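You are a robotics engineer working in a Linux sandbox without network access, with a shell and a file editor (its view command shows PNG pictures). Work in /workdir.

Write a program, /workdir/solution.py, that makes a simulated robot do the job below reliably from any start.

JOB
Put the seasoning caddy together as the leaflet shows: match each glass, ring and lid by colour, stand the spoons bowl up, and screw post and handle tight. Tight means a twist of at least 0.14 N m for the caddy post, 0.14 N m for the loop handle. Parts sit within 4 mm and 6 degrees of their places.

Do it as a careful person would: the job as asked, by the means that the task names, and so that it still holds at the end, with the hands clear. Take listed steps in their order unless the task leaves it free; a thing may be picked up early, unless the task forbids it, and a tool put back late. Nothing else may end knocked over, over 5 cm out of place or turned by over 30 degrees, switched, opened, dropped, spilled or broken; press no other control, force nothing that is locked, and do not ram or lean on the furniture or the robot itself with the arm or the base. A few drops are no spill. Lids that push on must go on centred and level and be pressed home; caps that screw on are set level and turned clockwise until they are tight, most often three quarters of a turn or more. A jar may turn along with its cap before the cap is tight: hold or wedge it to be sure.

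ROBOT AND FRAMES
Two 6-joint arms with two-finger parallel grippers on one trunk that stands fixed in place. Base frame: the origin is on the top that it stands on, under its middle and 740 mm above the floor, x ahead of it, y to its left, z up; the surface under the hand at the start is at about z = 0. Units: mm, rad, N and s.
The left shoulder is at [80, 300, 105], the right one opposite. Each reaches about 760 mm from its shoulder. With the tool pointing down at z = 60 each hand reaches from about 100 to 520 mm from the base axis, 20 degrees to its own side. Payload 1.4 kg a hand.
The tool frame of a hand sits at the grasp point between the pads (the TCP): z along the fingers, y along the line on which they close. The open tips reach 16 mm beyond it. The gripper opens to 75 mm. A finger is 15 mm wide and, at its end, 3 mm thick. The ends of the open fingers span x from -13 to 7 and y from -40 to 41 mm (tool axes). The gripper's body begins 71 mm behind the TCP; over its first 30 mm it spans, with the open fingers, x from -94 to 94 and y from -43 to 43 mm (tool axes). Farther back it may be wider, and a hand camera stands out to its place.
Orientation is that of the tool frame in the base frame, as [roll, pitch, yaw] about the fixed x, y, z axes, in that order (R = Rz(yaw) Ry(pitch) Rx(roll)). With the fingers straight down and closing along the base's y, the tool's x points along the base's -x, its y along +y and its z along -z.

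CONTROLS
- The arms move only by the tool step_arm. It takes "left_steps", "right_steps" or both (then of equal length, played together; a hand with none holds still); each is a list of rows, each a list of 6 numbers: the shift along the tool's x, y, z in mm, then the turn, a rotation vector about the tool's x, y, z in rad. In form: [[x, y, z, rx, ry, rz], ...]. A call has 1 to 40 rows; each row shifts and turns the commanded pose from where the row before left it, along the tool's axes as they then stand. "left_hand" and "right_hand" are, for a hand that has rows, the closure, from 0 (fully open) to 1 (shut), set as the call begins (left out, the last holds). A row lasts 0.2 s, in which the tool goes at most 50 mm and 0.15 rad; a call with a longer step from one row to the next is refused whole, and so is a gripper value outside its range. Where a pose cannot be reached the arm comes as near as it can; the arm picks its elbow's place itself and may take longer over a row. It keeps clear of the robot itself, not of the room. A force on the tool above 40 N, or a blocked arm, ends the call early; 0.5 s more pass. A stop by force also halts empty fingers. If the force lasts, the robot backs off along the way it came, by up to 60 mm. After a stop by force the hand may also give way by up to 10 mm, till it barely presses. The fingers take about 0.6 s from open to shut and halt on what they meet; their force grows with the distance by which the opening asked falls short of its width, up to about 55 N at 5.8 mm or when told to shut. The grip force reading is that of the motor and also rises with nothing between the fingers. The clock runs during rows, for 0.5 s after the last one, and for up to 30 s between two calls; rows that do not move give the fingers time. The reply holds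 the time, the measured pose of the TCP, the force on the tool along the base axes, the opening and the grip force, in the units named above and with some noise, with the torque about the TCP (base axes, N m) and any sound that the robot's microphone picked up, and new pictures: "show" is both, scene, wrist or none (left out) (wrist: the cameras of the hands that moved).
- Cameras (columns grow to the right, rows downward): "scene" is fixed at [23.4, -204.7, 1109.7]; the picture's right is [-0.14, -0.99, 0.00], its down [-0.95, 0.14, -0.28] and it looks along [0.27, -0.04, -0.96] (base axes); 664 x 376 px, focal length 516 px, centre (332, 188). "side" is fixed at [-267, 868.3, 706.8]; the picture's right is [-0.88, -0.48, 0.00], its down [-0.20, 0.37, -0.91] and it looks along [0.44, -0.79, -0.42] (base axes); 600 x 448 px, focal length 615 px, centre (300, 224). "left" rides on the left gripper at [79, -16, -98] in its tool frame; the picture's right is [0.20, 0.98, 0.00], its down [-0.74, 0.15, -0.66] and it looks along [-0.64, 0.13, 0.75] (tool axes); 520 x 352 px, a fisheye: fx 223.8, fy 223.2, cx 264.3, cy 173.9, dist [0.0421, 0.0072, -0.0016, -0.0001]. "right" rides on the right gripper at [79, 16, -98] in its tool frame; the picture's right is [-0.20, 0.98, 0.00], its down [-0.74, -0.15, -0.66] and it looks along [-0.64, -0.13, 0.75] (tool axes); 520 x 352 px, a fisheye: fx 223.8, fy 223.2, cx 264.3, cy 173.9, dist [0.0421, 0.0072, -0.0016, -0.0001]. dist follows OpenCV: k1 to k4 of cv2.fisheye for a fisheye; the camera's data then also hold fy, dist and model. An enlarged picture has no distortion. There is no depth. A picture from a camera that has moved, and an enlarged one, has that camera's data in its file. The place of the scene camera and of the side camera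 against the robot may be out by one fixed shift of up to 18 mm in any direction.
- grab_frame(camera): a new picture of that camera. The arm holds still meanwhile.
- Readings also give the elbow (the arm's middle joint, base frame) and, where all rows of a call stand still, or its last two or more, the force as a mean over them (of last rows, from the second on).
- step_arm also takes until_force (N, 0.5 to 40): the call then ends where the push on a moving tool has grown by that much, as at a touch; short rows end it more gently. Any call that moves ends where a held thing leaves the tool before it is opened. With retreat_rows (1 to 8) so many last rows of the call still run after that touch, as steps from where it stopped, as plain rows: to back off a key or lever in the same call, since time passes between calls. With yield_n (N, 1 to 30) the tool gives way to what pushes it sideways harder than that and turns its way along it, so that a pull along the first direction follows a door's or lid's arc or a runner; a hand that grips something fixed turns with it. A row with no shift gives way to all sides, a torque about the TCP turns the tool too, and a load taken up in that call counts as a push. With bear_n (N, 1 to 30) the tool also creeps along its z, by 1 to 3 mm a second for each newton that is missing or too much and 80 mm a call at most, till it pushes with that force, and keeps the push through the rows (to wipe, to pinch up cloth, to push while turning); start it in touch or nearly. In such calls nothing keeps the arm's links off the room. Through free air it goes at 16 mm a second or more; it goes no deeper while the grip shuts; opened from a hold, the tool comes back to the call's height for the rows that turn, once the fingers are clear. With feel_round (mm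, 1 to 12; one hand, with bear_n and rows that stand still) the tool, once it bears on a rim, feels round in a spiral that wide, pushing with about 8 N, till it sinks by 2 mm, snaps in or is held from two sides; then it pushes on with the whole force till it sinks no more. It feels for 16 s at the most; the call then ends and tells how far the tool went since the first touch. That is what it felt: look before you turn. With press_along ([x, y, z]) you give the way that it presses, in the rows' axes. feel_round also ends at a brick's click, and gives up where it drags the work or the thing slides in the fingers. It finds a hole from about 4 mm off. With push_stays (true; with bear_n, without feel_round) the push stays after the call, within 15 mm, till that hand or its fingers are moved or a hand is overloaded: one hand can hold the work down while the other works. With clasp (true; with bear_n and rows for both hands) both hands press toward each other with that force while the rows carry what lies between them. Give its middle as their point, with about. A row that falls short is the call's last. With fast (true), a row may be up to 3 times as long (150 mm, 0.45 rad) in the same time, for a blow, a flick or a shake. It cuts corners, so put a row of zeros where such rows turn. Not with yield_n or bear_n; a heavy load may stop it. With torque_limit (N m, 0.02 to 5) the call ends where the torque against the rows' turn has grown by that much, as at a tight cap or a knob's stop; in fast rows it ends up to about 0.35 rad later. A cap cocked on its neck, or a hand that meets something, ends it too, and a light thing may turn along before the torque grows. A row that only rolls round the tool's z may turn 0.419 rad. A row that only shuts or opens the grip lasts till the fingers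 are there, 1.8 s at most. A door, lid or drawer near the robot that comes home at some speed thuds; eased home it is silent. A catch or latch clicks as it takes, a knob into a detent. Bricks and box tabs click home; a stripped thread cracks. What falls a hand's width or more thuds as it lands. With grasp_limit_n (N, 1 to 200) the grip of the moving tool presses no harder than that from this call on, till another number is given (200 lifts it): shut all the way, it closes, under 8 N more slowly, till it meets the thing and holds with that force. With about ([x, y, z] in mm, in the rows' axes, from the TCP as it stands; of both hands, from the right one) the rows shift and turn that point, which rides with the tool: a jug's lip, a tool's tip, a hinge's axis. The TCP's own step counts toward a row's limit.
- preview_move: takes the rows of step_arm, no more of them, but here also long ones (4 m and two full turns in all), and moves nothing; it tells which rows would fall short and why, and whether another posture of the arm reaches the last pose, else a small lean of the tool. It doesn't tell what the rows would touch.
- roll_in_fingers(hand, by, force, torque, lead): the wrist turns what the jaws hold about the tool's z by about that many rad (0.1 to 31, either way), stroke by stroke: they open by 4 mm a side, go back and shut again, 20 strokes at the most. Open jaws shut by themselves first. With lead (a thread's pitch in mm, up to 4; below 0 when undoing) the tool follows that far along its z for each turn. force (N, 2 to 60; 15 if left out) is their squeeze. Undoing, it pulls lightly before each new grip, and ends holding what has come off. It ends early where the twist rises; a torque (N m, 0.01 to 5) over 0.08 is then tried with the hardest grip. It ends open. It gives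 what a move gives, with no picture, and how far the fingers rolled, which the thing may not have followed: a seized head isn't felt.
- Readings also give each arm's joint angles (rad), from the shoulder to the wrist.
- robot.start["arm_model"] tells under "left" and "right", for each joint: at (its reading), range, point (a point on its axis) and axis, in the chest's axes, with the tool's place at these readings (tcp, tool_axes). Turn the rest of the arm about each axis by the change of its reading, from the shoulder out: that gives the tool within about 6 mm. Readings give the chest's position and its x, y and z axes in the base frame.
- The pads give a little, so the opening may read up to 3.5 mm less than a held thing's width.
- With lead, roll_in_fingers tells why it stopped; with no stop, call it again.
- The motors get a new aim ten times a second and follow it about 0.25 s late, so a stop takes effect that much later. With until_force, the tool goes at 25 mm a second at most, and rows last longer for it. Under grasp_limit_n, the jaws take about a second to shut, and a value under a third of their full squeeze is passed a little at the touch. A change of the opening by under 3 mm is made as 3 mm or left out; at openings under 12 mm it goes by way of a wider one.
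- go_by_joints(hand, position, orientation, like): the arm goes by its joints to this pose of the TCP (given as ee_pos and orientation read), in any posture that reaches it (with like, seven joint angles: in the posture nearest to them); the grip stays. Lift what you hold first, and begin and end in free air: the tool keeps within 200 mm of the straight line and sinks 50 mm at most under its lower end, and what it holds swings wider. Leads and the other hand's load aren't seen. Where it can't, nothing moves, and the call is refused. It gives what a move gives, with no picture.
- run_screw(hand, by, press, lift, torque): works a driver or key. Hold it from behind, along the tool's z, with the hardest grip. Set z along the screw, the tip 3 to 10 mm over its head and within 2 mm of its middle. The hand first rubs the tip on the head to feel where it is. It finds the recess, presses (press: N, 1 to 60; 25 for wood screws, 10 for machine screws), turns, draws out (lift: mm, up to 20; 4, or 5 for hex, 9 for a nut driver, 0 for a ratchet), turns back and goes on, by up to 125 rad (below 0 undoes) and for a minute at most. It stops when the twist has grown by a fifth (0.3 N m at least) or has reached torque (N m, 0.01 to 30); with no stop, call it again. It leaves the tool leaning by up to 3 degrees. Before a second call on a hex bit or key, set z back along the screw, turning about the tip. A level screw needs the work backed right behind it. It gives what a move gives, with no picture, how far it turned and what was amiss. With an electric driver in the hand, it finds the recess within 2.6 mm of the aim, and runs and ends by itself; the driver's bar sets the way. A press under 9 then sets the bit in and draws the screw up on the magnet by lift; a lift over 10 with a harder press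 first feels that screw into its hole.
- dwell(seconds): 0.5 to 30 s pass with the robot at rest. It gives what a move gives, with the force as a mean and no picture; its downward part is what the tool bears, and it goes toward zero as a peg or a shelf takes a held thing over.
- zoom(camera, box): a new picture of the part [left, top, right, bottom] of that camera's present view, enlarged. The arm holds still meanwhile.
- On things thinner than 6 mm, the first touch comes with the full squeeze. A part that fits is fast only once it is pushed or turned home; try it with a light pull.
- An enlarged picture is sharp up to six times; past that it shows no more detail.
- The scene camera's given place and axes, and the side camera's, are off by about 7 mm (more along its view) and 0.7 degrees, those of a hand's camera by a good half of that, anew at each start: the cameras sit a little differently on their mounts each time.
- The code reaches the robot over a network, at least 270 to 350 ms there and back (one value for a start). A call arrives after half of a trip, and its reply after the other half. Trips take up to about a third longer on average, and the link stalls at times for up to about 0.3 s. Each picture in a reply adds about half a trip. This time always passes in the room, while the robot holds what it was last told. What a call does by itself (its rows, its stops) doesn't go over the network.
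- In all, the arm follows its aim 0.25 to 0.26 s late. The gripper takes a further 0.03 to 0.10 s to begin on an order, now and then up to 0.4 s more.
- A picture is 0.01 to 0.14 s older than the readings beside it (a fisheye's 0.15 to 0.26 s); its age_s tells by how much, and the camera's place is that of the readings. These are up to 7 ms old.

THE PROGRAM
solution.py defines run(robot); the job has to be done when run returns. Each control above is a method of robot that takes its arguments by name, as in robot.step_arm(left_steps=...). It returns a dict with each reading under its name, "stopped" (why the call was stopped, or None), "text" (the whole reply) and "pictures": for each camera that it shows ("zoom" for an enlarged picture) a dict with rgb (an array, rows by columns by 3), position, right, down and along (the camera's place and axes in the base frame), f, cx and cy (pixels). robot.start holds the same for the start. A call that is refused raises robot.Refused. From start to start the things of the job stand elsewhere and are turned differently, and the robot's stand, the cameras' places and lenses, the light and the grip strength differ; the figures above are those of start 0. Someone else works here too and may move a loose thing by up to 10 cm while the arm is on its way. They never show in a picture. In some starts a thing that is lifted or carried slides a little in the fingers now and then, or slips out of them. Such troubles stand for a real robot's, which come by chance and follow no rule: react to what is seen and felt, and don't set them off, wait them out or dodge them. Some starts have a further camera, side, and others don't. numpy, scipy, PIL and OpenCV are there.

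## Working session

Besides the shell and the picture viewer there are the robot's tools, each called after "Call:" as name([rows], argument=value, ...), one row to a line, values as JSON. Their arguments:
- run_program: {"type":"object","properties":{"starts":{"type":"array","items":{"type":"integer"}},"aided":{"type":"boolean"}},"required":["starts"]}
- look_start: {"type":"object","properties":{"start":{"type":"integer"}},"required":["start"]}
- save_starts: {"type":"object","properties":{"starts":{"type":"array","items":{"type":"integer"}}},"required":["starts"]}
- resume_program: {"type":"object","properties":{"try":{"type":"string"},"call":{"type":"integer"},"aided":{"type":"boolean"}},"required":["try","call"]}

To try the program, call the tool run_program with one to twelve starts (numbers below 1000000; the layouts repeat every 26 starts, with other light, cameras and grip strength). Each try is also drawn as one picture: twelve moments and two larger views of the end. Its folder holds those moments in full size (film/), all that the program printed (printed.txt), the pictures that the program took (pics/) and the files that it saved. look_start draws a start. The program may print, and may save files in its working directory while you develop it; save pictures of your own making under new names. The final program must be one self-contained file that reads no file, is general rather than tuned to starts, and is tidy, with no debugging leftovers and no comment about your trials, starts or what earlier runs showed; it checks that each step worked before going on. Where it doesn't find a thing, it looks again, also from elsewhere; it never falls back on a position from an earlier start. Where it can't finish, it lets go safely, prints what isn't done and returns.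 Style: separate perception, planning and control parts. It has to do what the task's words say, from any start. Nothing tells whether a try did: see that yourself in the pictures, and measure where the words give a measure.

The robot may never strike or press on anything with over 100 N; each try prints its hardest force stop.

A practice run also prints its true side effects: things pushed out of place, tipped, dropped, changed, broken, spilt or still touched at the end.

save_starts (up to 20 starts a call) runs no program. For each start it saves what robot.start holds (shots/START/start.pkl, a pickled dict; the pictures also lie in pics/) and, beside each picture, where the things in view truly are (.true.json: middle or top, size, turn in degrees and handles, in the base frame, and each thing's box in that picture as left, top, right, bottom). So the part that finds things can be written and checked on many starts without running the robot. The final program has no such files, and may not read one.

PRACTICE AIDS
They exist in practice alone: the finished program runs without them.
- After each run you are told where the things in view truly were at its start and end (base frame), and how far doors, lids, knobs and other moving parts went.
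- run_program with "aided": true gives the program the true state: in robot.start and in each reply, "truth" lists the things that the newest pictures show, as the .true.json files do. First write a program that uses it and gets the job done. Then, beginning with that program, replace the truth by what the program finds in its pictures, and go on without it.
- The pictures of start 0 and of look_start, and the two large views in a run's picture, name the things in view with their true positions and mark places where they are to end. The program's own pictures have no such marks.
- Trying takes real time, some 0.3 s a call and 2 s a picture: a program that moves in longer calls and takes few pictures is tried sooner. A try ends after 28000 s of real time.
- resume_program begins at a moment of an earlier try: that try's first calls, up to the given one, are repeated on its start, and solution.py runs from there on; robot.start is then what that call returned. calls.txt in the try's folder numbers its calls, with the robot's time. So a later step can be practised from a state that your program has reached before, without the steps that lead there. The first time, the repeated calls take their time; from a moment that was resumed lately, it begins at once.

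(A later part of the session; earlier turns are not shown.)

```bash
cd /workdir; cat src/70_job.py
```

```text
# ======================================================================================
# The job
# ======================================================================================

HARDEST_GRIP, STEADYING_FORCE, TIGHT_TWIST, MOST_TURNS, ATTEMPTS = 60.0, 15.0, 0.22, 7, 12


class Job:
    def __init__(self, robot):
        self.world = World(robot)
        self.planner = Planner(self.world)
        self.arms = {hand: Arm(robot, self.world, hand) for hand in HANDS}
        self.parked, self.steps = set(), []

    @property
    def active(self):
        return [hand for hand in HANDS if hand not in self.parked]

    # ---- getting about and finding things ---------------------------------------------

    def clear_view(self):
        """Lifts both hands from where they start and swings them out of the scene camera's view."""
        for hand, arm in self.arms.items():
            raised = self.planner.within_limits(hand, shift(z=30) @ arm.pose)
            high = shift(*raised[:2, 3], 230) @ attitude(heading_of(raised), 25 * DEG)
            arm.follow([raised, *self.planner.route(hand, self.planner.within_limits(hand, high),
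                                                    self.planner.parking(hand))])
            self.world.calibrate_camera(hand)
            self.parked.add(hand)

    def park(self, arm):
        if arm.hand not in self.parked:
            arm.settle(self.planner.route(arm.hand, arm.pose, self.planner.parking(arm.hand)), 10.0, 180, rows=4)
            self.parked.add(arm.hand)

    def travel(self, arm, pose, opening=None):
        for other in self.arms.values():
            if other is not arm:
                self.park(other)
        self.parked.discard(arm.hand)
        arm.follow(self.planner.route(arm.hand, arm.pose, pose, arm.load), 180 if arm.load is None else 100)
        if opening is not None and abs(opening - arm.opening) > 3:
            arm.open(opening)

    def look_around(self, wanted):
        """Goes on searching while any of these things is missing: with an arm moved, which may
        have hidden it from the scene camera, and with the camera of that hand."""
        eye = self.world.cameras["scene"].pose[:3, 3]
        hands = sorted(HANDS, key=lambda hand: norm(eye - KINEMATICS[hand].base))
        for index, hand in itertools.product(range(3), hands):
            for camera in ("scene", hand):
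                if all(thing.sure for thing in wanted):
                    return
                if camera == "scene":
                    self.travel(self.arms[hand], self.planner.viewpoints(hand)[index], 75.0)
                self.world.survey(camera)

    def examine(self, part):
        """Takes close looks at a part from different sides; tells whether it is there."""
        eyes, seen = [], False
        while len(eyes) < 3 + seen and (outlook := self.planner.outlook(part, eyes, self.active)):
            hand, pose = outlook
            self.travel(self.arms[hand], pose, 75.0)
            eyes.append(self.world.cameras[hand].pose[:3, 3])
            if seen and self.world.look(hand, *part.chain()[::-1])[-1]:
                break
            seen = self.world.identify(hand, part) or seen
        return seen

    def locate(self, part):
        """Makes sure where a part is that has gone astray."""
        if not self.examine(part):
            self.world.rule_out(part)
            for arm in self.arms.values():
                self.park(arm)
            self.world.survey()
            self.look_around([part])
            if not (part.sure and self.examine(part)):
                self.doubt(part)

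    @staticmethod
    def doubt(thing):
        thing.sure = False
        raise Trouble(f"the {thing.name} is not seen where it should be")

    # ---- taking a part ----------------------------------------------------------------

    def gripping(self, part, pick, lift=0.0):
        """Tool pose for taking a part as it is now estimated, raised by a lift."""
        headings = pick.grip.headings(part.pose)
        heading = pick.heading + (0 if headings is None else wrap(headings[0] - pick.heading, math.pi))
        pose = shift(z=lift) @ grip_pose(pick.grip.place(part.pose), heading, pick.tilt)
        return self.planner.within_limits(pick.hand, pose)

    def sight(self, arm, part):
        """Looks at a part and at what it stands on."""
        if not self.world.look(arm.hand, *part.chain()[::-1])[-1]:
            self.doubt(part)

    def overlook(self, part, pick):
        """Looks at a part from a little way off."""
        arm, opening = self.arms[pick.hand], pick.grip.pick_opening
        over = self.gripping(part, pick, pick.grip.overhang(part, part.pose))
        self.travel(arm, self.planner.lookout(arm.hand, over, opening, 80), opening)
        self.sight(arm, part)

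    def approach(self, part, pick):
        """Brings the open fingers down round a part, looking twice on the way."""
        self.overlook(part, pick)
        arm, top = self.arms[pick.hand], pick.grip.overhang(part, part.pose)
        arm.settle(self.planner.route(arm.hand, arm.pose, self.gripping(part, pick, top + 12)), 2.0, 100)
        self.sight(arm, part)
        if norm(arm.pose[:2, 3] - self.gripping(part, pick)[:2, 3]) > 4:
            arm.follow([self.gripping(part, pick, top + 8)], 40)
        flat = pick.grip.place(part.pose)[2] < apply(part.pose, part.shape.points)[:, 2].min() + 15
        arm.lower(self.gripping(part, pick, -3.0 * flat))
        if flat:
            arm.bear_down(self.gripping(part, pick, -3.0), 3.0)

    def shut(self, arm, part, grip, squeeze):
        width = arm.close(squeeze)
        if not -4.5 < width - grip.width < 3:
            part.sure = False
            raise Trouble(f"the fingers shut to {width:.0f} mm on the {part.name}")

    def take(self, step, pick):
        part, arm = step.part, self.arms[pick.hand]
        step.tried.append(pick)
        self.approach(part, pick)
        self.shut(arm, part, pick.grip, step.squeeze)
        lift = max(80.0 if part.shape is SPOON else 45.0, (step.seat.depth + 10) * (part.parent is step.seat.base))
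        self.world.gripped(arm.hand, part, pick.grip)
        arm.load, arm.grip, arm.bearing, step.offers = part, pick.grip, 0.0, 0
        arm.follow(self.planner.within_limits(arm.hand, shift(z=np.linspace(0, lift, 5)[1:]) @ arm.pose), 50)
        self.world.look(arm.hand, part)
        return arm

    # ---- setting a part down ----------------------------------------------------------

    @staticmethod
    def holding(arm, seat, spin, height):
        """Tool pose that holds the load this far over its seat."""
        return seat.pose(spin, height) @ inverse(arm.load.local)

    def inspect(self, arm, seat, part):
        """Looks at a part and its seat, and gives its height over the seat. A held part may be hidden."""
        *landmarks, seen = self.world.look(arm.hand, *seat.landmarks, part)
        if False in landmarks and True not in landmarks:
            self.doubt(seat.base.chain()[-1])
        if not seen and not part.held:
            self.doubt(part)
        return part.pose[2, 3] - seat.pose()[2, 3]

    def line_up(self, arm, seat, spin):
        self.travel(arm, self.planner.hover(arm.hand, arm.load, seat, spin))
        self.inspect(arm, seat, arm.load)
        for _ in range(4):
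            if self.planner.reach(arm.hand, self.holding(arm, seat, spin, seat.depth + 5)) < 0:
                raise Trouble(f"the {arm.load.name} cannot be held upright over its place")
            arm.settle([self.holding(arm, seat, spin, seat.depth + 5)], seat.tolerance)
            self.inspect(arm, seat, arm.load)
            goal, pose = seat.pose(spin), arm.load.pose
            if norm((pose - goal)[:2, 3]) < 1.3 * seat.tolerance and slant_of(inverse(goal) @ pose) < 2.5 * DEG:
                return

    def insert(self, arm, seat, spin):
        """Brings the load down into its seat, feeling round for the way in where it stops short."""
        home = THREAD_START * seat.threaded
        self.line_up(arm, seat, spin)
        for more, radius in ((0, 0), (2, 2.5), (5, 4.5)):
            if radius:
                arm.wiggle(self.holding(arm, seat, spin, height - 3), radius, 3.0)
            arm.press(self.holding(arm, seat, spin, home), seat.push + more)
            height = self.inspect(arm, seat, arm.load)
            if height < home + 2.5 or seat.base is None and more:
                return
        raise Trouble(f"the {arm.load.name} stops {height - home:.0f} mm short of its place")

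    def feed(self, arm, seat, spin):
        """Lowers a dangling load part way into its seat, after a look at how it hangs. Where it meets
        the rim it is offered again, then nearer or farther out, the direction that the camera judges worst."""
        part = arm.load
        for offset in (0, 0, -2.5, 2.5, -5, 5):
            self.travel(arm, self.planner.display(arm.hand, part, seat, spin))
            self.world.look(arm.hand, part)
            ahead = turn("z", heading_of(self.holding(arm, seat, spin, 0)) - yaw_of(seat.base.pose))[:3, 0]
            aim = replace(seat, place=tuple(seat.place + offset * ahead))
            self.line_up(arm, aim, spin)
            arm.follow([self.holding(arm, aim, spin, seat.drop - 3)], 25, until_force=5, may_stop=True)
            if self.inspect(arm, seat, part) < seat.drop + 7:
                return
            arm.follow(self.planner.rise(arm.hand, arm.pose, part), 60)
        raise Trouble(f"the {part.name} does not go into its place")

    def withdraw(self, arm, part, grip):
        """Lifts the open fingers clear of a part."""
        lifts = np.linspace(5, grip.overhang(part, part.pose) + 25, 5)
        arm.follow(self.planner.within_limits(arm.hand, shift(z=lifts) @ arm.pose), 60)

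    def release(self, arm, seat):
        part = arm.load
        arm.relax()
        arm.open(arm.grip.release_opening)
        arm.load = None
        self.world.let_go(arm.hand, part, seat)
        self.withdraw(arm, part, arm.grip)
        self.inspect(arm, seat, part)

    def set_down(self, arm, seats):
        """Puts the load on the first of these seats to which the hand can bring it."""
        for seat in seats:
            spin = self.planner.spin(arm.hand, arm.load, arm.grip, seat)
            if spin is not None:
                (self.feed if seat.drop else self.insert)(arm, seat, spin)
                return self.release(arm, seat)
        raise Trouble(f"there is no place for the {arm.load.name}")

    def bring(self, step):
        """Brings a part to its seat or to a better place on the table. That is also where it goes
        to be gripped anew if it does not get into its seat."""
        part, seat = step.part, step.seat
        arm = next((arm for arm in self.arms.values() if arm.load is part), None)
        if arm is None:
            if not (plan := self.planner.plan(step)):
                self.world.rule_out(part)
                raise Trouble(f"no hand can take the {part.name} where it seems to be")
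            pick, seat = plan
            arm = self.take(step, pick)
        step.offers += 1
        first = [seat] if step.offers < 3 else []
        self.set_down(arm, itertools.chain(first, self.planner.table_seats(part), [step.seat]))

    # ---- screwing ---------------------------------------------------------------------

    @staticmethod
    def regrip(step, swing):
        """The grip and heading that leave the most room for turning."""
        def heading(grip):
            suited = grip.headings(step.part.pose)
            return swing.first + (0 if suited is None else 0.1 - (swing.first + 0.1 - suited[0]) % math.pi)

        grip = max(step.standing, key=heading)
        return grip, heading(grip)

    @staticmethod
    def round_about(part, grip, start, end):
        """Tool poses about a part's axis from one (heading, tilt) to another."""
        headings, tilts = np.linspace(start, end, 2 + int(norm(np.subtract(end, start)) / (5 * DEG))).T
        return grip_pose(grip.place(part.pose), headings, tilts)

    def stroke(self, step, swing, stance, speed):
        """Goes back round a part with open fingers, grips it and turns it clockwise. Gives the
        angle turned, the stance at the end, and whether the twist stopped it."""
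        part, arm, (grip, heading) = step.part, self.arms[swing.entry.hand], self.regrip(step, swing)
        arm.settle(self.round_about(part, grip, stance, (heading, swing.tilt)), 3.0, 400,
                   tries=1, rows=4, fast=True)
        self.shut(arm, part, grip, HARDEST_GRIP)
        before = heading_of(arm.pose)
        path = self.round_about(part, grip, (heading, swing.tilt), (swing.last, swing.tilt))
        weight = 9.81 * sum(thing.mass for thing in self.world.things if self.world.foot in thing.chain())
        arm.bear_down(path[0], max(3.0, STEADYING_FORCE - weight))
        stopped = arm.follow(path, speed, torque_limit=TIGHT_TWIST, may_stop=True, steady=True)
        turned = 1 - wrap(heading_of(arm.pose) - before + 1)
        arm.relax()
        arm.open(swing.entry.grip.pick_opening)
        self.world.screwed(part, turned)
        return turned, (heading - turned, swing.tilt), stopped

    def screw(self, step):
        """Turns a seated part until the twist has twice stopped the hand, with the part right down."""
        part, swing = step.part, self.planner.swing(step.part, step.standing, self.active)
        arm, grip = self.arms[swing.entry.hand], swing.entry.grip
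        entry, stance = (swing.entry.heading, swing.entry.tilt), (swing.entry.heading, swing.tilt)
        self.approach(part, swing.entry)
        arm.follow(self.round_about(part, grip, entry, stance))
        snug, tight, total = False, False, 0.0
        while not tight and total < MOST_TURNS * 2 * math.pi:
            turned, stance, stopped = self.stroke(step, swing, stance, 100 if snug else 210)
            down = self.inspect(arm, step.seat, part) < 1.5
            snug, tight = stopped and down, stopped and down and snug and turned < 30 * DEG
            total += max(turned, 1.0)
        back = (swing.entry.heading, swing.tilt)
        arm.follow([*self.round_about(part, grip, stance, back), *self.round_about(part, grip, back, entry)], 200)
        self.withdraw(arm, part, grip)
        if not tight:
            raise Trouble(f"the {part.name} does not get tight")

    # ---- the whole job ----------------------------------------------------------------

    def back_off(self, arm, seat):
        """Takes the hand up from whatever it was doing; it keeps a load that it still has."""
        if arm.load is not None and not arm.still_holds():
            self.world.lose(arm.hand, arm.load, seat)
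            arm.load = None
        arm.relax()
        if arm.load is None:
            arm.open(min(75.0, arm.opening + 16))
        rise = self.planner.rise(arm.hand, arm.pose, arm.load)
        arm.follow(rise, 60)

    def recover(self, step):
        """After trouble: gets the hands clear and finds out anew where things are."""
        for arm in map(self.arms.get, self.active):
            self.back_off(arm, step.seat)
            if arm.load is None:
                self.park(arm)
            elif self.world.missing():
                self.travel(arm, self.planner.aside(arm.hand, arm.pose, arm.load))
            else:
                return
        astray = not step.part.sure
        self.world.survey()
        if astray and step.part.dropped or not step.part.sure:
            self.locate(step.part)

    def defer_fallen(self, step):
        """A spoon that has fallen over waits for the last tube, which is the easiest to get at."""
        for other in self.steps:
            if (other.part.shape is step.part.shape is SPOON and is_lying(step.part.pose) and not step.part.held
                    and not other.done and not is_lying(other.part.pose)):
                step.part, other.part, step.tried = other.part, step.part, []

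    def perform(self, step):
        """Fits one part, starting over after each trouble."""
        troubled = not step.part.sure
        for _ in range(ATTEMPTS):
            try:
                if troubled:
                    self.recover(step)
                troubled = False
                self.defer_fallen(step)
                if not step.seat.holds(step.part):
                    self.bring(step)
                if step.seat.holds(step.part):
                    if step.seat.threaded:
                        self.screw(step)
                    self.world.secured(step.part)
                    step.done = True
                    return
            except Trouble as trouble:
                print(f"Trouble: {trouble}.")
                troubled = True
        raise Trouble(f"the {step.part.name} could not be fitted")

    def begin(self):
        self.clear_view()
        self.world.survey()
        needed = [thing for thing in self.world.things if thing is not self.world.leaflet]
        self.look_around(needed)
        for thing in needed:
            if not thing.found:
                raise Trouble(f"the {thing.name} is not found")
        self.steps = list(leaflet_steps(self.world))

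    def review(self):
        """Looks the caddy over. A part on which nothing rests and which is not seen in its place
        counts as not done."""
        world = self.world
        unseen = [step for step in self.steps if all(thing.parent is not step.part for thing in world.things)]
        for hand in sorted(HANDS, key=self.parked.__contains__):
            for pose in self.planner.overviews(hand):
                if unseen:
                    self.travel(self.arms[hand], pose, 75.0)
                    seen = world.look(hand, world.foot, world.frame, *(step.part for step in unseen))[2:]
                    unseen = [step for step, there in zip(unseen, seen)
                              if not (there and step.seat.holds(step.part))]
        for step in unseen:
            step.done = step.part.sure = False

    def assemble(self):
        self.begin()
        for step in self.steps:
            self.perform(step)
        self.review()
        for step in self.steps:
            if not step.done:
                self.perform(step)

    def stand_down(self, arm):
        """Puts down whatever a hand still holds and takes the hand away."""
        for _ in range(3):
            try:
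                if arm.hand not in self.parked:
                    self.back_off(arm, None)
                    if arm.load is not None:
                        self.set_down(arm, self.planner.table_seats(arm.load))
                    self.park(arm)
            except Trouble as trouble:
                print(f"Trouble: {trouble}.")


def run(robot):
    job = Job(robot)
    try:
        job.assemble()
    except Trouble as trouble:
        print(f"Giving up: {trouble}.")
    for arm in job.arms.values():
        job.stand_down(arm)
    undone = [step.part.name for step in job.steps if not step.done] if job.steps else ["everything"]
    print(f"Not done: {', '.join(undone)}." if undone else "The caddy is assembled.")
```

```bash
cd /workdir; cat src/50_plan.py
```

```text
# ======================================================================================
# Planning: clearance, grasps and routes
# ======================================================================================

JOINT_MARGIN, TIPS_UPRIGHT, OVERTURNED = 2.5 * DEG, 68 * DEG, 120 * DEG


def column(*steps):
    """A stack of cylinders, each given by its radius and the height of its top."""
    bottoms = [0] + [top for _, top in steps]
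    corners = [corner for (radius, top), bottom in zip(steps, bottoms)
               for corner in ((radius, bottom), (radius, top))]
    return Lathe([(*corner, HAND) for corner in [(0, 0), *corners, (0, bottoms[-1])]])


# The room that the robot keeps free round its trunk and round the base of each arm.
ROBOT_PARTS = [(Shape(column((58, 60), (35, 600))), np.eye(4))] + [
    (Shape(column((69, 118), (48, 220)), box(64, 224, 63, HAND)), shift(3) @ shift(*arm.base[:2]))
    for arm in KINEMATICS.values()]


def hand_spheres(opening):
    """Centres (tool axes) and radii of spheres that fill the fingers, palm, wrist and camera."""
    spheres, table = [], np.array(FINGER[::-1], float)
    for z in (14.5, 10, 5, -1, -8, -16, -25, -34, -43, -52):
        near, far, thick, thin = (np.interp(z, table[:, 0], values) for values in table.T[1:])
        for share in np.linspace(0, 1, 2 + int((near - far) / 11)):
            radius = (thick + share * (thin - thick)) / 2
            x = near - radius + share * (far - near + 2 * radius)
            spheres += [(x, side * (opening / 2 + radius), z, radius) for side in (-1, 1)]
    spheres += [(x, y, -79, 12) for x in np.linspace(-83, -3, 6) for y in np.linspace(-32, 32, 5)]
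    spheres += [(x, y, -62, 9) for x in np.linspace(-84, -2, 6)
                for y in np.linspace(-1, 1, 4) * max(opening / 2 + 16, 23)]
    spheres += [(-44, 0, z, 36) for z in (-105, -135, -165)] + [(-82, 0, -98, 20)]
    spheres += [(x, 0, -112, 14) for x in (5, 25, 45, 62)] + [(85, y, -105, 21) for y in (-16, 16)]
    spheres = np.array(spheres, float)
    return spheres[:, :3], spheres[:, 3]


def gaps(centres, radii, obstacles, enough=40.0):
    """For each row of spheres, the least gap to the obstacles, up to enough."""
    gap = np.full(centres.shape[:-1], enough)
    radii = np.broadcast_to(radii, gap.shape)
    for shape, pose in obstacles:
        near = norm(centres - apply(pose, shape.centre)) < shape.radius + radii + enough
        if near.any():
            distance = shape.distance(apply(inverse(pose), centres[near])) - radii[near]
            gap[near] = np.minimum(gap[near], distance)
    return gap.min(axis=-1)


def heading_of(tool):
    return np.arctan2(-tool[..., 0, 1], tool[..., 1, 1])


def tilt_of(tool):
    return np.arctan2(-tool[..., 2, 0], -tool[..., 2, 2])


def grip_pose(place, heading, tilt):
    """Tool pose that has the finger ends at a place."""
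    return shift(*place) @ attitude(heading, tilt) @ shift(*-GRIP_POINT)


@dataclass
class Grip:
    """A way to take a part: at which of its points, how wide it is there, and, unless it is
    round, along which direction of its own the hand heads. Only in a square grip does the
    part's axis lie along the pads. lift keeps the fingertips off the table, and barred is a range
    of tilts against the axis at which the fingers would shut on a wider piece of the part."""
    point: tuple
    width: float
    along: tuple = None
    penalty: float = 0.0
    square: bool = True
    lift: float = 0.0
    barred: tuple = (0.0, 0.0)

    @property
    def pick_opening(self):
        return min(75.0, self.width + 22)

    @property
    def release_opening(self):
        return min(75.0, self.width + 9)

    def place(self, pose):
        """Where the finger ends go for a part at this pose."""
        return apply(pose, self.point) + [0, 0, self.lift]

    def overhang(self, part, pose):
        """How far a part at this pose stands up between the fingers."""
        return apply(pose, part.shape.points)[:, 2].max() - self.place(pose)[2]

    def headings(self, pose):
        """The two headings that suit a part at this pose, or None if all do."""
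        if self.along is None:
            return None
        return bearing_of(pose[:3, :3] @ self.along) + np.array([0, math.pi])


@dataclass
class Seat:
    """Where a part belongs: its place on a base (None: the table), how deep it goes in, its play
    there, what to look at to find the place, and how closely the part has to be lined up with it.
    It is pushed home with a force or let go for the last of the way, the drop. leeway widens the
    check that it is in, where it could not come to rest nearby."""
    base: Thing
    place: tuple
    depth: float
    play: np.ndarray
    landmarks: tuple
    tolerance: float = 0.9
    push: float = 5.0
    drop: float = 0.0
    leeway: float = 1.0
    threaded: bool = False
    attitude: np.ndarray = None

    @property
    def position(self):
        return np.array(self.place, float) if self.base is None else apply(self.base.pose, self.place)

    def pose(self, spin=0.0, height=0.0):
        """The part's pose on the seat, turned and raised; without an attitude it is upright."""
        rest = np.eye(4) if self.attitude is None else self.attitude
        return shift(*self.position + [0, 0, height]) @ turn("z", spin) @ rest

    @property
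    def rights_part(self):
        """Whether a part is let go here at a slant from which it tips upright."""
        return is_lying(self.pose()) and slant_of(self.pose()) < TIPS_UPRIGHT + 1e-3

    @property
    def outcome(self):
        """The pose in which a part comes to rest here."""
        return shift(*self.position) if self.rights_part else self.pose()

    def holds(self, part):
        """Whether the part has been seen to sit here; on a thread it may yet stand proud."""
        offset = (part.pose[:3, 3] - self.position) / self.leeway
        return (part.sure and part.parent is self.base and norm(offset[:2]) < 3.5
                and -4.0 < offset[2] < 2.5 + THREAD_START * self.threaded
                and slant_of(part.pose) < 5.5 * DEG * self.leeway)

    def spin_cost(self, spin):
        return 8 * wrap(spin)**2 * (self.attitude is not None)

    def lifts(self):
        """Heights over the seat through which the hand has to bring the part straight down."""
        return np.linspace(self.drop, max(self.depth + 10, self.drop + 30), 4)


@dataclass
class Pick:
    """How one hand is to take a part."""
    hand: str
    grip: Grip
    heading: float
    tilt: float
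    cost: float = 0.0


@dataclass
class Swing:
    """The range of headings through which a hand can turn a part, clockwise from first to last,
    and how it can come down on the part and rise from it."""
    tilt: float
    first: float
    last: float
    entry: Pick


@dataclass
class Step:
    """One part to fit: where it goes, how hard it is gripped, and how, standing or lying.
    tried holds the picks so far, and offers counts the tries at the seat since the last pick."""
    part: Thing
    seat: Seat
    squeeze: float
    standing: list
    lying: list = None
    tried: list = field(default_factory=list)
    offers: int = 0
    done: bool = False

    def grips(self, pose):
        return self.lying if self.lying and is_lying(pose) else self.standing


OWN_X, OWN_Y, OWN_Z = np.eye(3)
GLASS_GRIPS = (
    [Grip((0, 0, 58), 54)],
    [Grip((0, 0, height), 53.5, OWN_Z, abs(height - 46) / 8) for height in (46, 58, 34, 22)])
LID_GRIPS = ([Grip((0, 0, 22), 19)], [Grip((0, 0, 8.5), 57, OWN_Z, lift=-3.0)])
POST_GRIPS = (
    [Grip((0, 0, 32), 22), Grip((0, 0, 44), 22, penalty=3.0)],
    [Grip((0, 0, height), 22, OWN_Z, abs(height - 32) / 5) for height in (32, 42, 22, 12)]
    + [Grip((0, 0, 32), POST_TOP, OWN_X, 3.0, square=False)])
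HANDLE_GRIPS = (
    [Grip((0, 0, 41), 58, OWN_Y), Grip((0, 0, 41), 9, OWN_X, 1.0)],
    [Grip((0, 0, LOOP_CENTRE), 58, OWN_Z, lift=1.5)]
    + [Grip(apply(shift(z=LOOP_CENTRE) @ wire, 24.4 * OWN_Z), 9.5, wire[:3, 0], square=False, lift=1.5)
       for wire in turn("y", np.arange(-2, 3) * 45 * DEG)])
SPOON_GRIPS = (
    [Grip((0, 0, 65), 8.7, turn("z", askew * DEG)[:3, 0], (askew / 25)**2)
     for askew in (0, -18, 18, -34, 34)],
    [Grip((0, 0, height), 8.7, OWN_Z, (52 - height) / 8, lift=4.7, barred=(-20 * DEG, 52 * DEG))
     for height in (52, 36, 20)])


def leaflet_steps(world):
    """The steps in the leaflet's order. Of like parts, those go first that have to go farthest
    from the arm beside them, so that the hand need not reach over the others."""
    foot, frame, post = world.foot, world.frame, world.post
    caddy = (frame, foot)

    def nearness(part, place):
        base = KINEMATICS["right" if part.pose[1, 3] < 0 else "left"].base[:2]
        return -norm(foot.pose[:2, 3] + frame.pose[:2, :2] @ place - base)

    def in_turn(parts):
        return sorted(RINGS, key=lambda colour: nearness(parts[colour], RINGS[colour]))

    seat = Seat(foot, (0, 0, FOOT_TOP), STUD_TOP - FOOT_TOP, spread(0.2, 0, 0, 2 * DEG), (foot,),
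                attitude=turn("z", yaw_of(frame.pose)))
    yield Step(frame, seat, 45, [Grip((0, 0, 43.5), 27)])

    seat = Seat(foot, (0, 0, FOOT_TOP + HUB_TOP), 12, spread(0.2, 0.6, 0.3 * DEG, 0), caddy,
                threaded=True)
    yield Step(post, seat, 45, *POST_GRIPS)

    for colour in in_turn(world.glasses):
        seat = Seat(frame, (*RINGS[colour], 0), RING_TOP, spread(0.6, 0), caddy, tolerance=1.2)
        yield Step(world.glasses[colour], seat, 35, *GLASS_GRIPS)

    for colour in in_turn(world.lids):
        glass = world.glasses[colour]
        seat = Seat(glass, (0, 0, GLASS_TOP - PLUG_DEPTH), PLUG_DEPTH, spread(0.3, 0.6, 0.6 * DEG, 0),
                    (*caddy, glass), push=10)
        yield Step(world.lids[colour], seat, 30, *LID_GRIPS)

    seat = Seat(post, (0, 0, POST_SHOULDER), 12, spread(0.2, 0.6, 0.6 * DEG, 3 * DEG), (*caddy, post),
                threaded=True)
    yield Step(world.handle, seat, 45, *HANDLE_GRIPS)

    for spoon, tube in zip(sorted(world.spoons, key=lambda spoon: -norm(spoon.pose[:2, 3])),
                           sorted(TUBES, key=lambda tube: nearness(world.rack, tube))):
        seat = Seat(frame, (*tube, TUBE_FLOOR), TUBE_TOP - TUBE_FLOOR,
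                    spread(0.4, 0.4, 1.2 * DEG, 8 * DEG), (*world.lids.values(), *caddy),
                    drop=20, leeway=2.2)
        yield Step(spoon, seat, 25, *SPOON_GRIPS)


class Planner:
    """Judges tool poses by reach and clearance in the world as it is estimated."""

    TILT_STEP = 5 * DEG
    TILTS = np.arange(-11, 19) * TILT_STEP
    SPINS = np.arange(-36, 36) * 5 * DEG
    RADII = ((0, 800), (0, 420), (0, 330), (230, 800), (0, 240))

    def __init__(self, world):
        self.world = world

    def obstacles(self, *without):
        """All that stands about, apart from things in a hand."""
        return [(thing.shape, thing.pose) for thing in self.world.things
                if thing.found and thing not in without and thing.chain()[-1].parent is None]

    def joints(self, hand, poses):
        """Joint angles as the arm would read them."""
        return KINEMATICS[hand].joints(poses) - self.world.tools[hand].errors[:6]

    def reach(self, hand, poses):
        return KINEMATICS[hand].margin(self.joints(hand, poses))

    def within_limits(self, hand, poses):
        """The poses, with the wrist swung out and drawn in as far as the limits demand."""
        kinematics = KINEMATICS[hand]
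        joints = kinematics.limited(kinematics.tool(self.joints(hand, poses)), 0.8 * JOINT_MARGIN)
        return kinematics.tool(joints + self.world.tools[hand].errors[:6])

    def clearance(self, hand, poses, opening, obstacles, load=None):
        """Least gap of hand, forearm and load (a thing in the hand) at each of the tool poses.
        The robot keeps clear of itself by its readings, so that gap is reckoned from these too."""
        kinematics = KINEMATICS[hand]
        centres, radii = hand_spheres(opening)
        may_touch_table = 10.0 * (centres[:, 2] > 0)
        if load is not None:
            centres = np.vstack([centres, apply(load.local, load.shape.points[::2])])
        radii = np.r_[radii, np.full(len(centres) - len(radii), 2.0), [42] * 5]

        def spheres(joints):
            links = kinematics.links(joints)
            elbow, wrist, knuckle = (links[k][..., :3, 3] for k in (2, 3, 4))
            arm = [wrist + share * (elbow - wrist) for share in (0, 0.2, 0.4)]
            arm += [(knuckle + wrist) / 2, knuckle + 45 * links[3][..., :3, 0]]
            return np.concatenate([apply(links[-1], centres), np.stack(arm, axis=-2)], axis=-2)

        true, read = spheres(kinematics.joints(poses)), spheres(self.joints(hand, poses))
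        table = true[..., 2] - radii + np.pad(may_touch_table, (0, len(radii) - len(may_touch_table)))
        own = np.minimum(gaps(read, radii, ROBOT_PARTS, 22.0), gaps(true, radii, ROBOT_PARTS, 16.0) + 6)
        return np.min([table.min(axis=-1), gaps(true, radii, obstacles), 2 * own - 2], axis=0)

    def costs(self, hand, poses, opening, lifts, obstacles, own=(), lenient=False):
        """Cost of each tool pose, from which the hand has to rise by the lifts and should be able
        to rise farther. own are the obstacles that the open fingers may pass closely."""
        margin, grace = (0.3 * JOINT_MARGIN, 2.0) if lenient else (JOINT_MARGIN, 0.0)
        raised = shift(z=np.reshape(lifts, (-1,) + (1,) * (poses.ndim - 2))) @ poses
        reach = self.reach(hand, raised).min(axis=0)
        usable, gap = reach > margin, np.full(reach.shape, np.inf)
        for level in raised:
            if usable.any():
                here = self.clearance(hand, level[usable], opening, obstacles) + grace
                gap[usable] = np.minimum(here, gap[usable])
                usable &= gap > 1.0
        if own and usable.any():
            centres, radii = hand_spheres(opening + 30)
            gap[usable] = np.minimum(gap[usable], gaps(apply(poses[usable], centres), radii, own) + 4)
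        roll, tilt = self.joints(hand, poses)[..., 5], tilt_of(poses)
        cramped = np.maximum(margin - self.reach(hand, shift(z=45) @ raised[-1]), 0)
        cost = (30 / np.maximum(gap, 0.1) + 8 * DEG / np.maximum(reach, 1e-3) + 12 * cramped
                + 0.5 * roll**2 + 4 * (tilt - 15 * DEG)**2 + 40 * np.maximum(tilt - 50 * DEG, 0)**2)
        return np.where(usable & (gap > 1.0), cost, np.inf)

    def headings(self, hand, place):
        return KINEMATICS[hand].bearing(place) + np.arange(-11, 12) * 10 * DEG

    def stances(self, hand, place, headings, *details):
        """Cost of each tilt (rows) and heading (columns) for having the finger ends at a place."""
        return self.costs(hand, grip_pose(place, headings[None], self.TILTS[:, None]), *details)

    # ---- picking and placing ----------------------------------------------------------

    def pick(self, step, pose, seat, tried=(), lenient=False):
< truncated lines 339-370 >
... table; an overturned one has to be righted first."""
        overturned = slant_of(spot.outcome) > OVERTURNED
        goal = replace(spot, attitude=turn("z", yaw_of(spot.outcome)) @ step.part.slanted(TIPS_UPRIGHT))
        pick = self.pick(step, spot.outcome, goal if overturned else step.seat, step.tried)
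        return np.inf if pick is None else pick.cost - 3 * (not overturned)

    def plan(self, step):
        """How to take a part, and where to bring it: to its seat or, if that is too awkward, to a
        spot on the table from which it can go on. None if there is no way."""
        part, best, least = step.part, None, np.inf
        for lenient in (False, True):
            for seat in itertools.chain([step.seat], self.table_seats(part)):
                pick = self.pick(step, part.pose, seat, step.tried, lenient)
                cost = np.inf if pick is None else pick.cost
                if seat is not step.seat and cost < least:
                    cost += self.onward_cost(step, seat)
                if cost < least:
                    best, least = (pick, seat), cost
                if least < (15 if is_lying(part.pose) else 60):
                    break
            if best:
                break
        return best

    def spin(self, hand, load, grip, seat):
        """The best turn about the vertical at which the hand can bring its load to a seat, or None."""
        costs = self.costs(hand, seat.pose(self.SPINS) @ inverse(load.local), grip.release_opening,
                           seat.lifts(), self.obstacles(), lenient=True) + seat.spin_cost(self.SPINS)
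        while np.isfinite(costs.min()):
            spin = self.SPINS[costs.argmin()]
            hover = self.hover(hand, load, seat, spin)
            if self._best_path(hand, self.world.tools[hand].pose, hover, load) is not None:
                return spin
            costs[np.abs(wrap(self.SPINS - spin)) < 30 * DEG] = np.inf
        return None

    def table_seats(self, part):
        """Some free spots on the table, the handiest first, each with the ways in which a part
        can be set down there. An overturned part is turned just so far that it tips upright. A spoon
        hardly stands by itself, so it is stood there only to free the hand; for that, too, a part
        may in the end be set down at a slant."""
        spots = grid((190, 390), np.clip(self.world.table_span(), -360, 361), 40.0) + [0, 0, 20]
        room = gaps(spots[:, None], part.shape.radius, self.obstacles(part) + ROBOT_PARTS, 70.0)
        out = np.min([norm(spots[:, :2] - arm.base[:2]) for arm in KINEMATICS.values()], axis=0)
        worth = room - 0.2 * np.abs(out - 270) - 0.05 * norm(spots - part.pose[:3, 3])
        worth[room < 20] = -np.inf
        attitudes, slanting, chosen = [] if part.shape is SPOON and not part.held else [None], [], []
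        if part.lying and is_lying(part.pose):
            for slant in (TIPS_UPRIGHT, part.lying) if part.lying > OVERTURNED else (part.lying,):
                attitudes += list(turn("z", np.arange(4) * math.pi / 2) @ part.slanted(slant))
            slanting = [part.slanted(part.lying + off * DEG) for off in (15, -15, 30, -30, 45, -45) if part.held]
        while len(chosen) < 6 and np.isfinite(worth.max()):
            chosen.append((*spots[worth.argmax(), :2], 0.0))
            worth[norm(spots[:, :2] - chosen[-1][:2]) < 110] = -np.inf
        for rests in (attitudes, *([rest] for rest in slanting)):
            for spot, rest in itertools.product(chosen, rests):
                yield Seat(None, spot, 0.0, ON_TABLE, (), tolerance=5.0, attitude=rest)

    def swing(self, part, grips, nearby):
        """The best way to turn a seated part; a hand that is nearby is preferred."""
        obstacles, best, best_worth = self.obstacles(part), None, -np.inf
        loose = Grip(grips[0].point, max(grip.width for grip in grips))
        place, is_round = loose.place(part.pose), grips[0].along is None
        for hand in HANDS:
            headings = self.headings(hand, place)
            entries = self.stances(hand, place, headings, loose.pick_opening, (0, 20, 45, 65), obstacles)
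            row, index = np.unravel_index(entries.argmin(), entries.shape)
            entry = Pick(hand, loose, headings[index], self.TILTS[row], entries.min())
            turning = self.stances(hand, place, headings, loose.pick_opening, (-6, 6), obstacles)
            for tilt, usable in zip(self.TILTS, np.isfinite(turning + entry.cost)):
                run = np.flatnonzero(usable)
                for run in np.split(run, np.flatnonzero(np.diff(run) > 1) + 1) if usable[index] else ():
                    sweep = headings[run[-1]] - headings[run[0]]
                    used = min(sweep if is_round else (sweep + 1e-6) // (math.pi / 2) * math.pi / 2, math.pi)
                    worth = used + 0.3 * (sweep - used) - 1.5 * (abs(tilt) + tilt**2) + 0.25 * (hand in nearby)
                    if index in run and used > 40 * DEG and worth > best_worth:
                        middle = (headings[run[-1]] + headings[run[0]]) / 2
                        best, best_worth = Swing(tilt, middle + used / 2, middle - used / 2, entry), worth
        if best is None:
            raise Trouble(f"no hand can turn the {part.name}")
        return best

    # ---- routes -----------------------------------------------------------------------

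    @staticmethod
    def _sweep(hand, start, end, height, radius, veer):
        """Poses that rise from start, swing round the arm's base at a height, keeping within a
        range of radii, and come down to end; and how far along the way each of them is.
        With veer, the path runs that far to the side between its ends."""
        kinematics, corners = KINEMATICS[hand], []
        for pose in (start, end):
            bearing = kinematics.bearing(pose[:3, 3])
            corners.append([bearing, norm(pose[:2, 3] - kinematics.base[:2]), pose[2, 3],
                            bearing + wrap(heading_of(pose) - bearing)])
        (bearing_a, out_a, z_a, heading_a), (bearing_b, out_b, z_b, heading_b) = corners
        high_a, high_b = max(z_a, height), max(z_b, height)
        stops = np.array([(0, out_a, z_a, 0), (0, out_a, min(high_a, z_a + 30), 0),
                          (0, np.clip(out_a, *radius), high_a, veer), (1, np.clip(out_b, *radius), high_b, veer),
                          (1, out_b, min(high_b, z_b + 30), 0), (1, out_b, z_b, 0)])
        swing = abs(bearing_b - bearing_a) * max(out_a, out_b) + 200 * abs(heading_b - heading_a)
        tilting = step_between(start, turn("z", heading_a - heading_b) @ end) * [0, 0, 0, 1, 1, 1]
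        length = np.r_[0, np.cumsum(norm(np.diff(stops, axis=0) * [swing + 200 * norm(tilting), 1, 1, 1]))]
        along = np.unique(np.r_[np.linspace(0, length[-1], 2 + int(length[-1] / 15)), length])
        share, out, z, aside = (np.interp(along, length, values) for values in stops.T)
        bearing = bearing_a + share * (bearing_b - bearing_a) + aside / out
        poses = turn("z", share * (heading_b - heading_a)) @ start @ twist(np.outer(share, tilting))
        poses[:, :3, 3] = np.c_[kinematics.base[0] + out * np.cos(bearing),
                                kinematics.base[1] + out * np.sin(bearing), z]
        return poses, along

    def _best_path(self, hand, start, end, load):
        """The lowest path that keeps well clear and does not tip a filled load, or None."""
        obstacles, opening = self.obstacles(), self.world.openings[hand]
        at_start, at_end = self.clearance(hand, np.array([start, end]), opening, obstacles, load)
        least_reach = min(1 * DEG, self.reach(hand, np.array([start, end])).min() - 0.1 * DEG)
        best, best_lack, lowest = None, 45.0, min(start[2, 3], end[2, 3])
        heights = np.arange(lowest, max(320, lowest + 1), 20)
        for veer, height, radius in itertools.product((0, -70, 70, -140, 140), heights, self.RADII):
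            lack = 0.02 * (height - lowest) + 5.0 * bool(veer) + 0.01 * abs(veer)
            if lack >= best_lack:
                continue
            poses, along = self._sweep(hand, start, end, height, radius, veer)
            poses[1:-1] = self.within_limits(hand, poses[1:-1])
            if load in self.world.glasses.values() and not is_lying(load.pose):
                tipping = math.acos(min((poses @ load.local)[:, 2, 2].min(), 1))
                lack += max(tipping / DEG - 12, 0) if tipping < 28 * DEG else np.inf
            if lack >= best_lack or self.reach(hand, poses).min() < least_reach:
                continue
            gap = self.clearance(hand, poses, opening, obstacles, load)
            wanted, needed = (np.minimum(at_start + slope * along, at_end + slope * (along[-1] - along))
                              .clip(max=most) for slope, most in ((0.3, 26), (0.05, 8)))
            lack += max(0.0, (wanted - 1 - gap).max())
            if lack < best_lack and (gap > needed - 3).all():
                best, best_lack = poses, lack
        return best

    def route(self, hand, start, end, load=None):
        path = self._best_path(hand, start, end, load)
        if path is None:
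            raise Trouble(f"no clear way for the {hand} arm")
        return path

    def clearest(self, hand, poses, opening, load=None):
        """The first of these poses that leaves ample room, or else the roomiest."""
        poses = self.within_limits(hand, poses)
        gap = self.clearance(hand, poses, opening, self.obstacles(), load)
        gap[self.reach(hand, poses) < 1 * DEG] = -np.inf
        return poses[(np.minimum(gap, 22) - 0.3 * np.arange(len(gap))).argmax()]

    def lookout(self, hand, pose, opening, distance):
        """A clear pose drawn back from this one, from which the camera sees the same place."""
        shares = np.array([0.7, 0.5, 0.3, 0.0, 0.0])
        lifts = distance * np.array([0.5, 0.65, 0.8, 1.0, 0.4])
        return self.clearest(hand, shift(z=lifts) @ pose @ shift(z=-distance * shares), opening)

    def hover(self, hand, load, seat, spin):
        """A clear pose for the load a little over its seat, out from the middle of the caddy."""
        outward = (seat.position - self.world.foot.pose[:3, 3]) * [1, 1, 0]
        outward = outward / max(norm(outward), 40.0)
        offsets = [out * outward + [0, 0, seat.depth + up] for up in (24, 40, 60) for out in (0, 9, 18)]
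        poses = shift(*np.transpose(offsets)) @ seat.pose(spin) @ inverse(load.local)
        return self.clearest(hand, poses, self.world.openings[hand], load)

    def display(self, hand, load, seat, spin):
        """A clear pose for the load above the caddy in which the hand's camera sees its lower end
        against a plain background, or at least not against wood."""
        outward = unit((seat.position - self.world.foot.pose[:3, 3]) * [1, 1, 0])
        offsets = [out * outward + [0, 0, up] for up in (110, 135) for out in (0, 40, 80, 120)]
        poses = self.within_limits(hand, shift(*np.transpose(offsets)) @ seat.pose(spin) @ inverse(load.local))
        camera, clutter = self.world.cameras[hand].local, []
        rays = apply(inverse(camera) @ load.local, grid((-16, 17), (-16, 17), 8.0))
        for to_camera in inverse(poses @ camera):
            behind = set(cast_rays([(shape, to_camera @ place) for shape, place in self.obstacles()], rays)[1])
            clutter.append(bool(behind - {TABLE, WHITE}) + (WOOD in behind))
        return self.clearest(hand, poses[np.argsort(clutter, kind="stable")], self.world.openings[hand], load)

    def rise(self, hand, pose, load):
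        """A path straight up until hand and load are in the clear."""
        poses = self.within_limits(hand, shift(z=np.arange(0, 111, 10)) @ pose)
        gap = self.clearance(hand, poses, self.world.openings[hand], self.obstacles(), load)
        least = 3 if load is None else 0
        return poses[:least + 1 + np.minimum(gap[least:], 20).argmax()]

    def aside(self, hand, pose, load):
        """A pose at this height, as far round from the caddy as the table goes."""
        kinematics = KINEMATICS[hand]
        base, out = kinematics.base, norm(pose[:2, 3] - kinematics.base[:2])
        across = np.clip(base[1] - 0.65 * kinematics.sign * out, *self.world.table_span()) - base[1]
        swing = wrap(math.asin(np.clip(across / out, -0.65, 0.65)) - kinematics.bearing(pose[:3, 3]))
        pose = shift(*base) @ turn("z", swing) @ shift(*-base) @ pose
        return self.clearest(hand, shift(z=np.arange(0, 100, 20)) @ pose, self.world.openings[hand], load)

    def overviews(self, hand):
        """Clear tool poses from which the hand's camera sees the whole caddy, from two sides."""
        place = self.world.foot.pose[:3, 3]
        for side in (-1, 1):
            heading = KINEMATICS[hand].bearing(place) + side * 35 * DEG
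            poses = shift(*place) @ turn("z", heading) @ shift(-130, 0, np.arange(190, 280, 20))
            yield self.clearest(hand, poses @ attitude(0.0, 20 * DEG), 75.0)

    def outlook(self, part, eyes, nearby):
        """A hand and a clear tool pose from which its camera has a part in full view, from another
        side than from those eyes; or None. A hand that is nearby is preferred."""
        tilts, options = np.arange(-30, 61, 15)[:, None] * DEG, []
        for hand, distance in itertools.product(HANDS, (110, 150, 200)):
            poses = attitude(self.headings(hand, part.middle)[None, 1::2], tilts)
            poses = (shift(*part.middle) @ poses @ shift(z=-distance)).reshape(-1, 4, 4)
            costs = self.costs(hand, poses, 75.0, (0,), self.obstacles()) + distance / 25 - 4 * (hand in nearby)
            options += [(cost, hand, pose) for cost, pose in zip(costs, poses) if np.isfinite(cost)]
        for _, hand, pose in sorted(options, key=lambda option: option[0]):
            camera = pose @ self.world.cameras[hand].local
            sight, to_camera = unit(camera[:3, 3] - part.middle), inverse(camera)
            if all(sight @ unit(eye - part.middle) < math.cos(35 * DEG) for eye in eyes):
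                scene = [(shape, to_camera @ place) for shape, place in self.obstacles(part)]
                depth = cast_rays(scene, apply(to_camera @ part.pose, part.shape.points))[0]
                if np.mean(depth < 0.98) < 0.25:
                    return hand, pose
        return None

    @staticmethod
    def parking(hand):
        side = -KINEMATICS[hand].sign
        return shift(60, 600 * side, 230) @ attitude(side * math.pi / 2, 25 * DEG)

    def viewpoints(self, hand):
        """Tool poses from which the hand's camera overlooks its part of the table."""
        base, side = KINEMATICS[hand].base, -KINEMATICS[hand].sign
        bearings = side * np.array([35, -45, 0]) * DEG
        places = shift(base[0] + 270 * np.cos(bearings), base[1] + 270 * np.sin(bearings), 220)
        return self.within_limits(hand, places @ attitude(bearings - side * math.pi / 2, -20 * DEG))
```

```bash
cd /workdir; sed -n 330,375p src/50_plan.py; for r in 033 034; do ls -d runs/$r* ; done; cat tmp/mock.py | head -60
```

```text
        return KINEMATICS[hand].bearing(place) + np.arange(-11, 12) * 10 * DEG

    def stances(self, hand, place, headings, *details):
        """Cost of each tilt (rows) and heading (columns) for having the finger ends at a place."""
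        return self.costs(hand, grip_pose(place, headings[None], self.TILTS[:, None]), *details)

    # ---- picking and placing ----------------------------------------------------------

    def pick(self, step, pose, seat, tried=(), lenient=False):
        """The best way to take a part at this pose so that the same hand can bring it to a seat,
        or None. Ways that were tried before are shunned."""
        part, goal, best = step.part, seat.pose(), None
        obstacles, righting = self.obstacles(part), slant_of(pose) - slant_of(goal)
        grips = [grip for grip in step.grips(pose) if grip.square or abs(righting) < 30 * DEG]
        for hand, grip in itertools.product(HANDS, grips):
            source, target = grip.place(pose), grip.place(goal)
            headings, ends = grip.headings(pose), self.headings(hand, target)
            headings = self.headings(hand, source) if headings is None else headings
            lifts = np.linspace(0, min(grip.overhang(part, pose) + 12, 40), 3)
            own = [(part.shape, pose)] if grip.square else []
            taking = self.stances(hand, source, headings, grip.pick_opening, lifts, obstacles, own, lenient)
            if not np.isfinite(taking).any():
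                continue
            placing = self.stances(hand, target, ends, grip.release_opening, seat.lifts(), obstacles)
            for row, index in np.argwhere(np.isfinite(taking)):
                heading, tilt = headings[index], self.TILTS[row]
                leaning = math.cos(heading - bearing_of(pose[:3, 2]))
                later = row + round(leaning * righting / self.TILT_STEP)
                if not 0 <= later < len(self.TILTS) or (
                        grip.barred[0] < tilt + leaning * slant_of(pose) < grip.barred[1]):
                    continue
                spins = ends - heading - yaw_of(goal) + yaw_of(pose)
                cost = taking[row, index] + (placing[later] + seat.spin_cost(spins)).min() + grip.penalty
                cost += sum(5 * math.exp(-(wrap(heading - old.heading)**2 + (tilt - old.tilt)**2) / 0.2)
                            for old in tried if old.hand == hand)
                if cost < (np.inf if best is None else best.cost):
                    best = Pick(hand, grip, heading, tilt, cost)
        return best

    def onward_cost(self, step, spot):
        """Cost of bringing a part on from a spot on the table; an overturned one has to be righted first."""
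        overturned = slant_of(spot.outcome) > OVERTURNED
        goal = replace(spot, attitude=turn("z", yaw_of(spot.outcome)) @ step.part.slanted(TIPS_UPRIGHT))
        pick = self.pick(step, spot.outcome, goal if overturned else step.seat, step.tried)
        return np.inf if pick is None else pick.cost - 3 * (not overturned)

runs/033_start13
runs/033_start14
runs/033_start15
runs/033_start16
runs/034_start17
runs/034_start18
runs/034_start19
runs/034_start20
runs/034_start21
runs/034_start22
runs/034_start23
runs/034_start24
"""Kinematic mock: python3 tmp/mock.py first last [seed]; tests planning feasibility."""
import os;os.environ['OMP_NUM_THREADS']=os.environ['OPENBLAS_NUM_THREADS']='1'
exec(open('dev.py').read())
import traceback
LAY=pickle.load(open('tmp/layouts.pkl','rb'));_print=print;LOG=[]
def print(*a): LOG.append(' '.join(str(x) for x in a))
def checkpoint(l): pass
class Mock:
    class Refused(Exception): pass
    def __init__(s,start):
        s.start=start;s.pose={h:read_pose(start,h) for h in HANDS};s.open={h:75. for h in HANDS};s.clock=0;s.job=None;s.worst=99;s.note=''
    def step_arm(s,**kw):
        h='left' if 'left_steps' in kw else 'right';stopped=None;text='';job=s.job;arm=job.arms[h];poses=[]
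        if h+'_hand' in kw: s.open[h]=75*(1-kw[h+'_hand'])
        for r in kw[h+'_steps']:
            s.pose[h]=s.pose[h]@twist(r);s.clock+=max(.2,norm(np.array(r[:3]))/25*('until_force' in kw));poses.append(s.pose[h])
            k=KINEMATICS[h];q=k.joints(s.pose[h])
            if np.minimum(q-k.LOW,k.HIGH-q).min()<-.003 or pose_distance(k.tool(q),s.pose[h])>1: text='out of reach'
        if kw.get(h+"_hand")==1 and arm.load is not None: s.open[h]=arm.grip.width-1
        if 'torque_limit' in kw and s.step.part.pose[2,3]-s.step.seat.position[2]<.3:
            s.pose[h]=poses[0];poses=poses[:1];stopped='twist asked';text='now the measured'
        if s.open[h]>0 or arm.load is not None:
            k=KINEMATICS[h];true=k.tool(k.joints(np.array(poses))+arm.tool.errors[:6])
            g=job.planner.clearance(h,true,s.open[h],job.planner.obstacles(s.step.part if s.step else None)).min()
            if g<s.worst and s.step:
                s.worst=g;obs=[t for t in job.world.things if t.found and t is not (s.step.part if s.step else None) and t.chain()[-1].parent is None]
                p=true[job.planner.clearance(h,true,s.open[h],[(t.shape,t.pose) for t in obs]).argmin()];cen,rad=hand_spheres(s.open[h])
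                d=[(t.shape.distance(apply(inverse(t.pose)@p,cen))-rad,t.name) for t in obs];d,name=min(d,key=lambda x:x[0].min())
                fn=[f.name for f in traceback.extract_stack() if '70_job' in f.filename][-1]
                s.note=f'({fn} {name} {cen[d.argmin()].round().astype(int)} h{heading_of(p)/DEG:.0f})' if d.min()<g+.5 else f'({fn} own)'
        s.clock+=.9
        out={'stopped':stopped,'text':text}
        for x in HANDS: out.update({x+'_ee_pos':s.pose[x][:3,3],x+'_orientation':Rotation.from_matrix(s.pose[x][:3,:3]).as_euler('xyz'),x+'_opening':s.open[x],x+'_contact_force':[0,0,0],x+'_wrist_torque':[0,0,0],x+'_finger_force':0})
        return out
def fill(w,lay,rng,jit):
    T=lay['things'];get=lambda n:[t for t in T if n in t['name']]
    P=lambda t,yaw=0:shift(*t['centre'][:2])@turn('z',yaw)
    put=lambda th,p,par=None:w.put(th,par,p,spread(.1),ON_TABLE)
    put(w.foot,shift(*rng.normal(size=2)*jit*.3)@P(get('foot')[0]));f=get('ring frame')[0];put(w.frame,P(f,(f['yaw']+rng.normal()*jit*.3)*DEG));put(w.leaflet,lay['leaflet'])
    for c,n in dict(red='chilli',white='sugar',yellow='fish',green='vinegar').items():
        put(w.glasses[c],P(get(n)[0]));put(w.lids[c],P(get(c+' lid')[0]))
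    a,b=(np.array(get(n)[0]['centre'][:2]) for n in ('post','handle'));put(w.stand,shift(*(a+b)/2)@turn('z',math.atan2(*(b-a)[::-1])))
    S=sorted(get('spoon'),key=lambda t:t['centre'][0]);a,b=(np.array(S[k]['centre'][:2]) for k in (0,3));put(w.rack,shift(*(a+b)/2)@turn('z',math.atan2(*(b-a)[::-1])))
    w.seek('scene',None)
def nudge(job,thing,rng,far=100):
    w=job.world
    for _ in range(50):
        d=rng.uniform(30,far);a=rng.uniform(0,6.3);p=shift(d*math.cos(a),d*math.sin(a))@thing.pose
        if p[0,3]>60 and gaps(apply(p,thing.shape.points)[None],0.,job.planner.obstacles(*[t for t in w.things if thing in t.chain()])+ROBOT_PARTS)[0]>12:
            thing.local=p;return
def trial(s,seed,mode=''):
    rng=np.random.default_rng(seed*100+s);r=Mock(pickle.load(open(f'shots/{s}/start.pkl','rb')));job=r.job=Job(r);w=job.world;r.step=None
    def look(h,*t):
        r.clock+=.6
        for x in t: x.sure=True
        return [True]*len(t)
    w.look=look;w.calibrate_camera=lambda h:True
    for t in w.tools.values(): t.errors[:6]=rng.normal(size=6)*Tool.OFFSET_SPREAD*.8*(seed>0)
    done=[]
    def survey(name="scene"):
```

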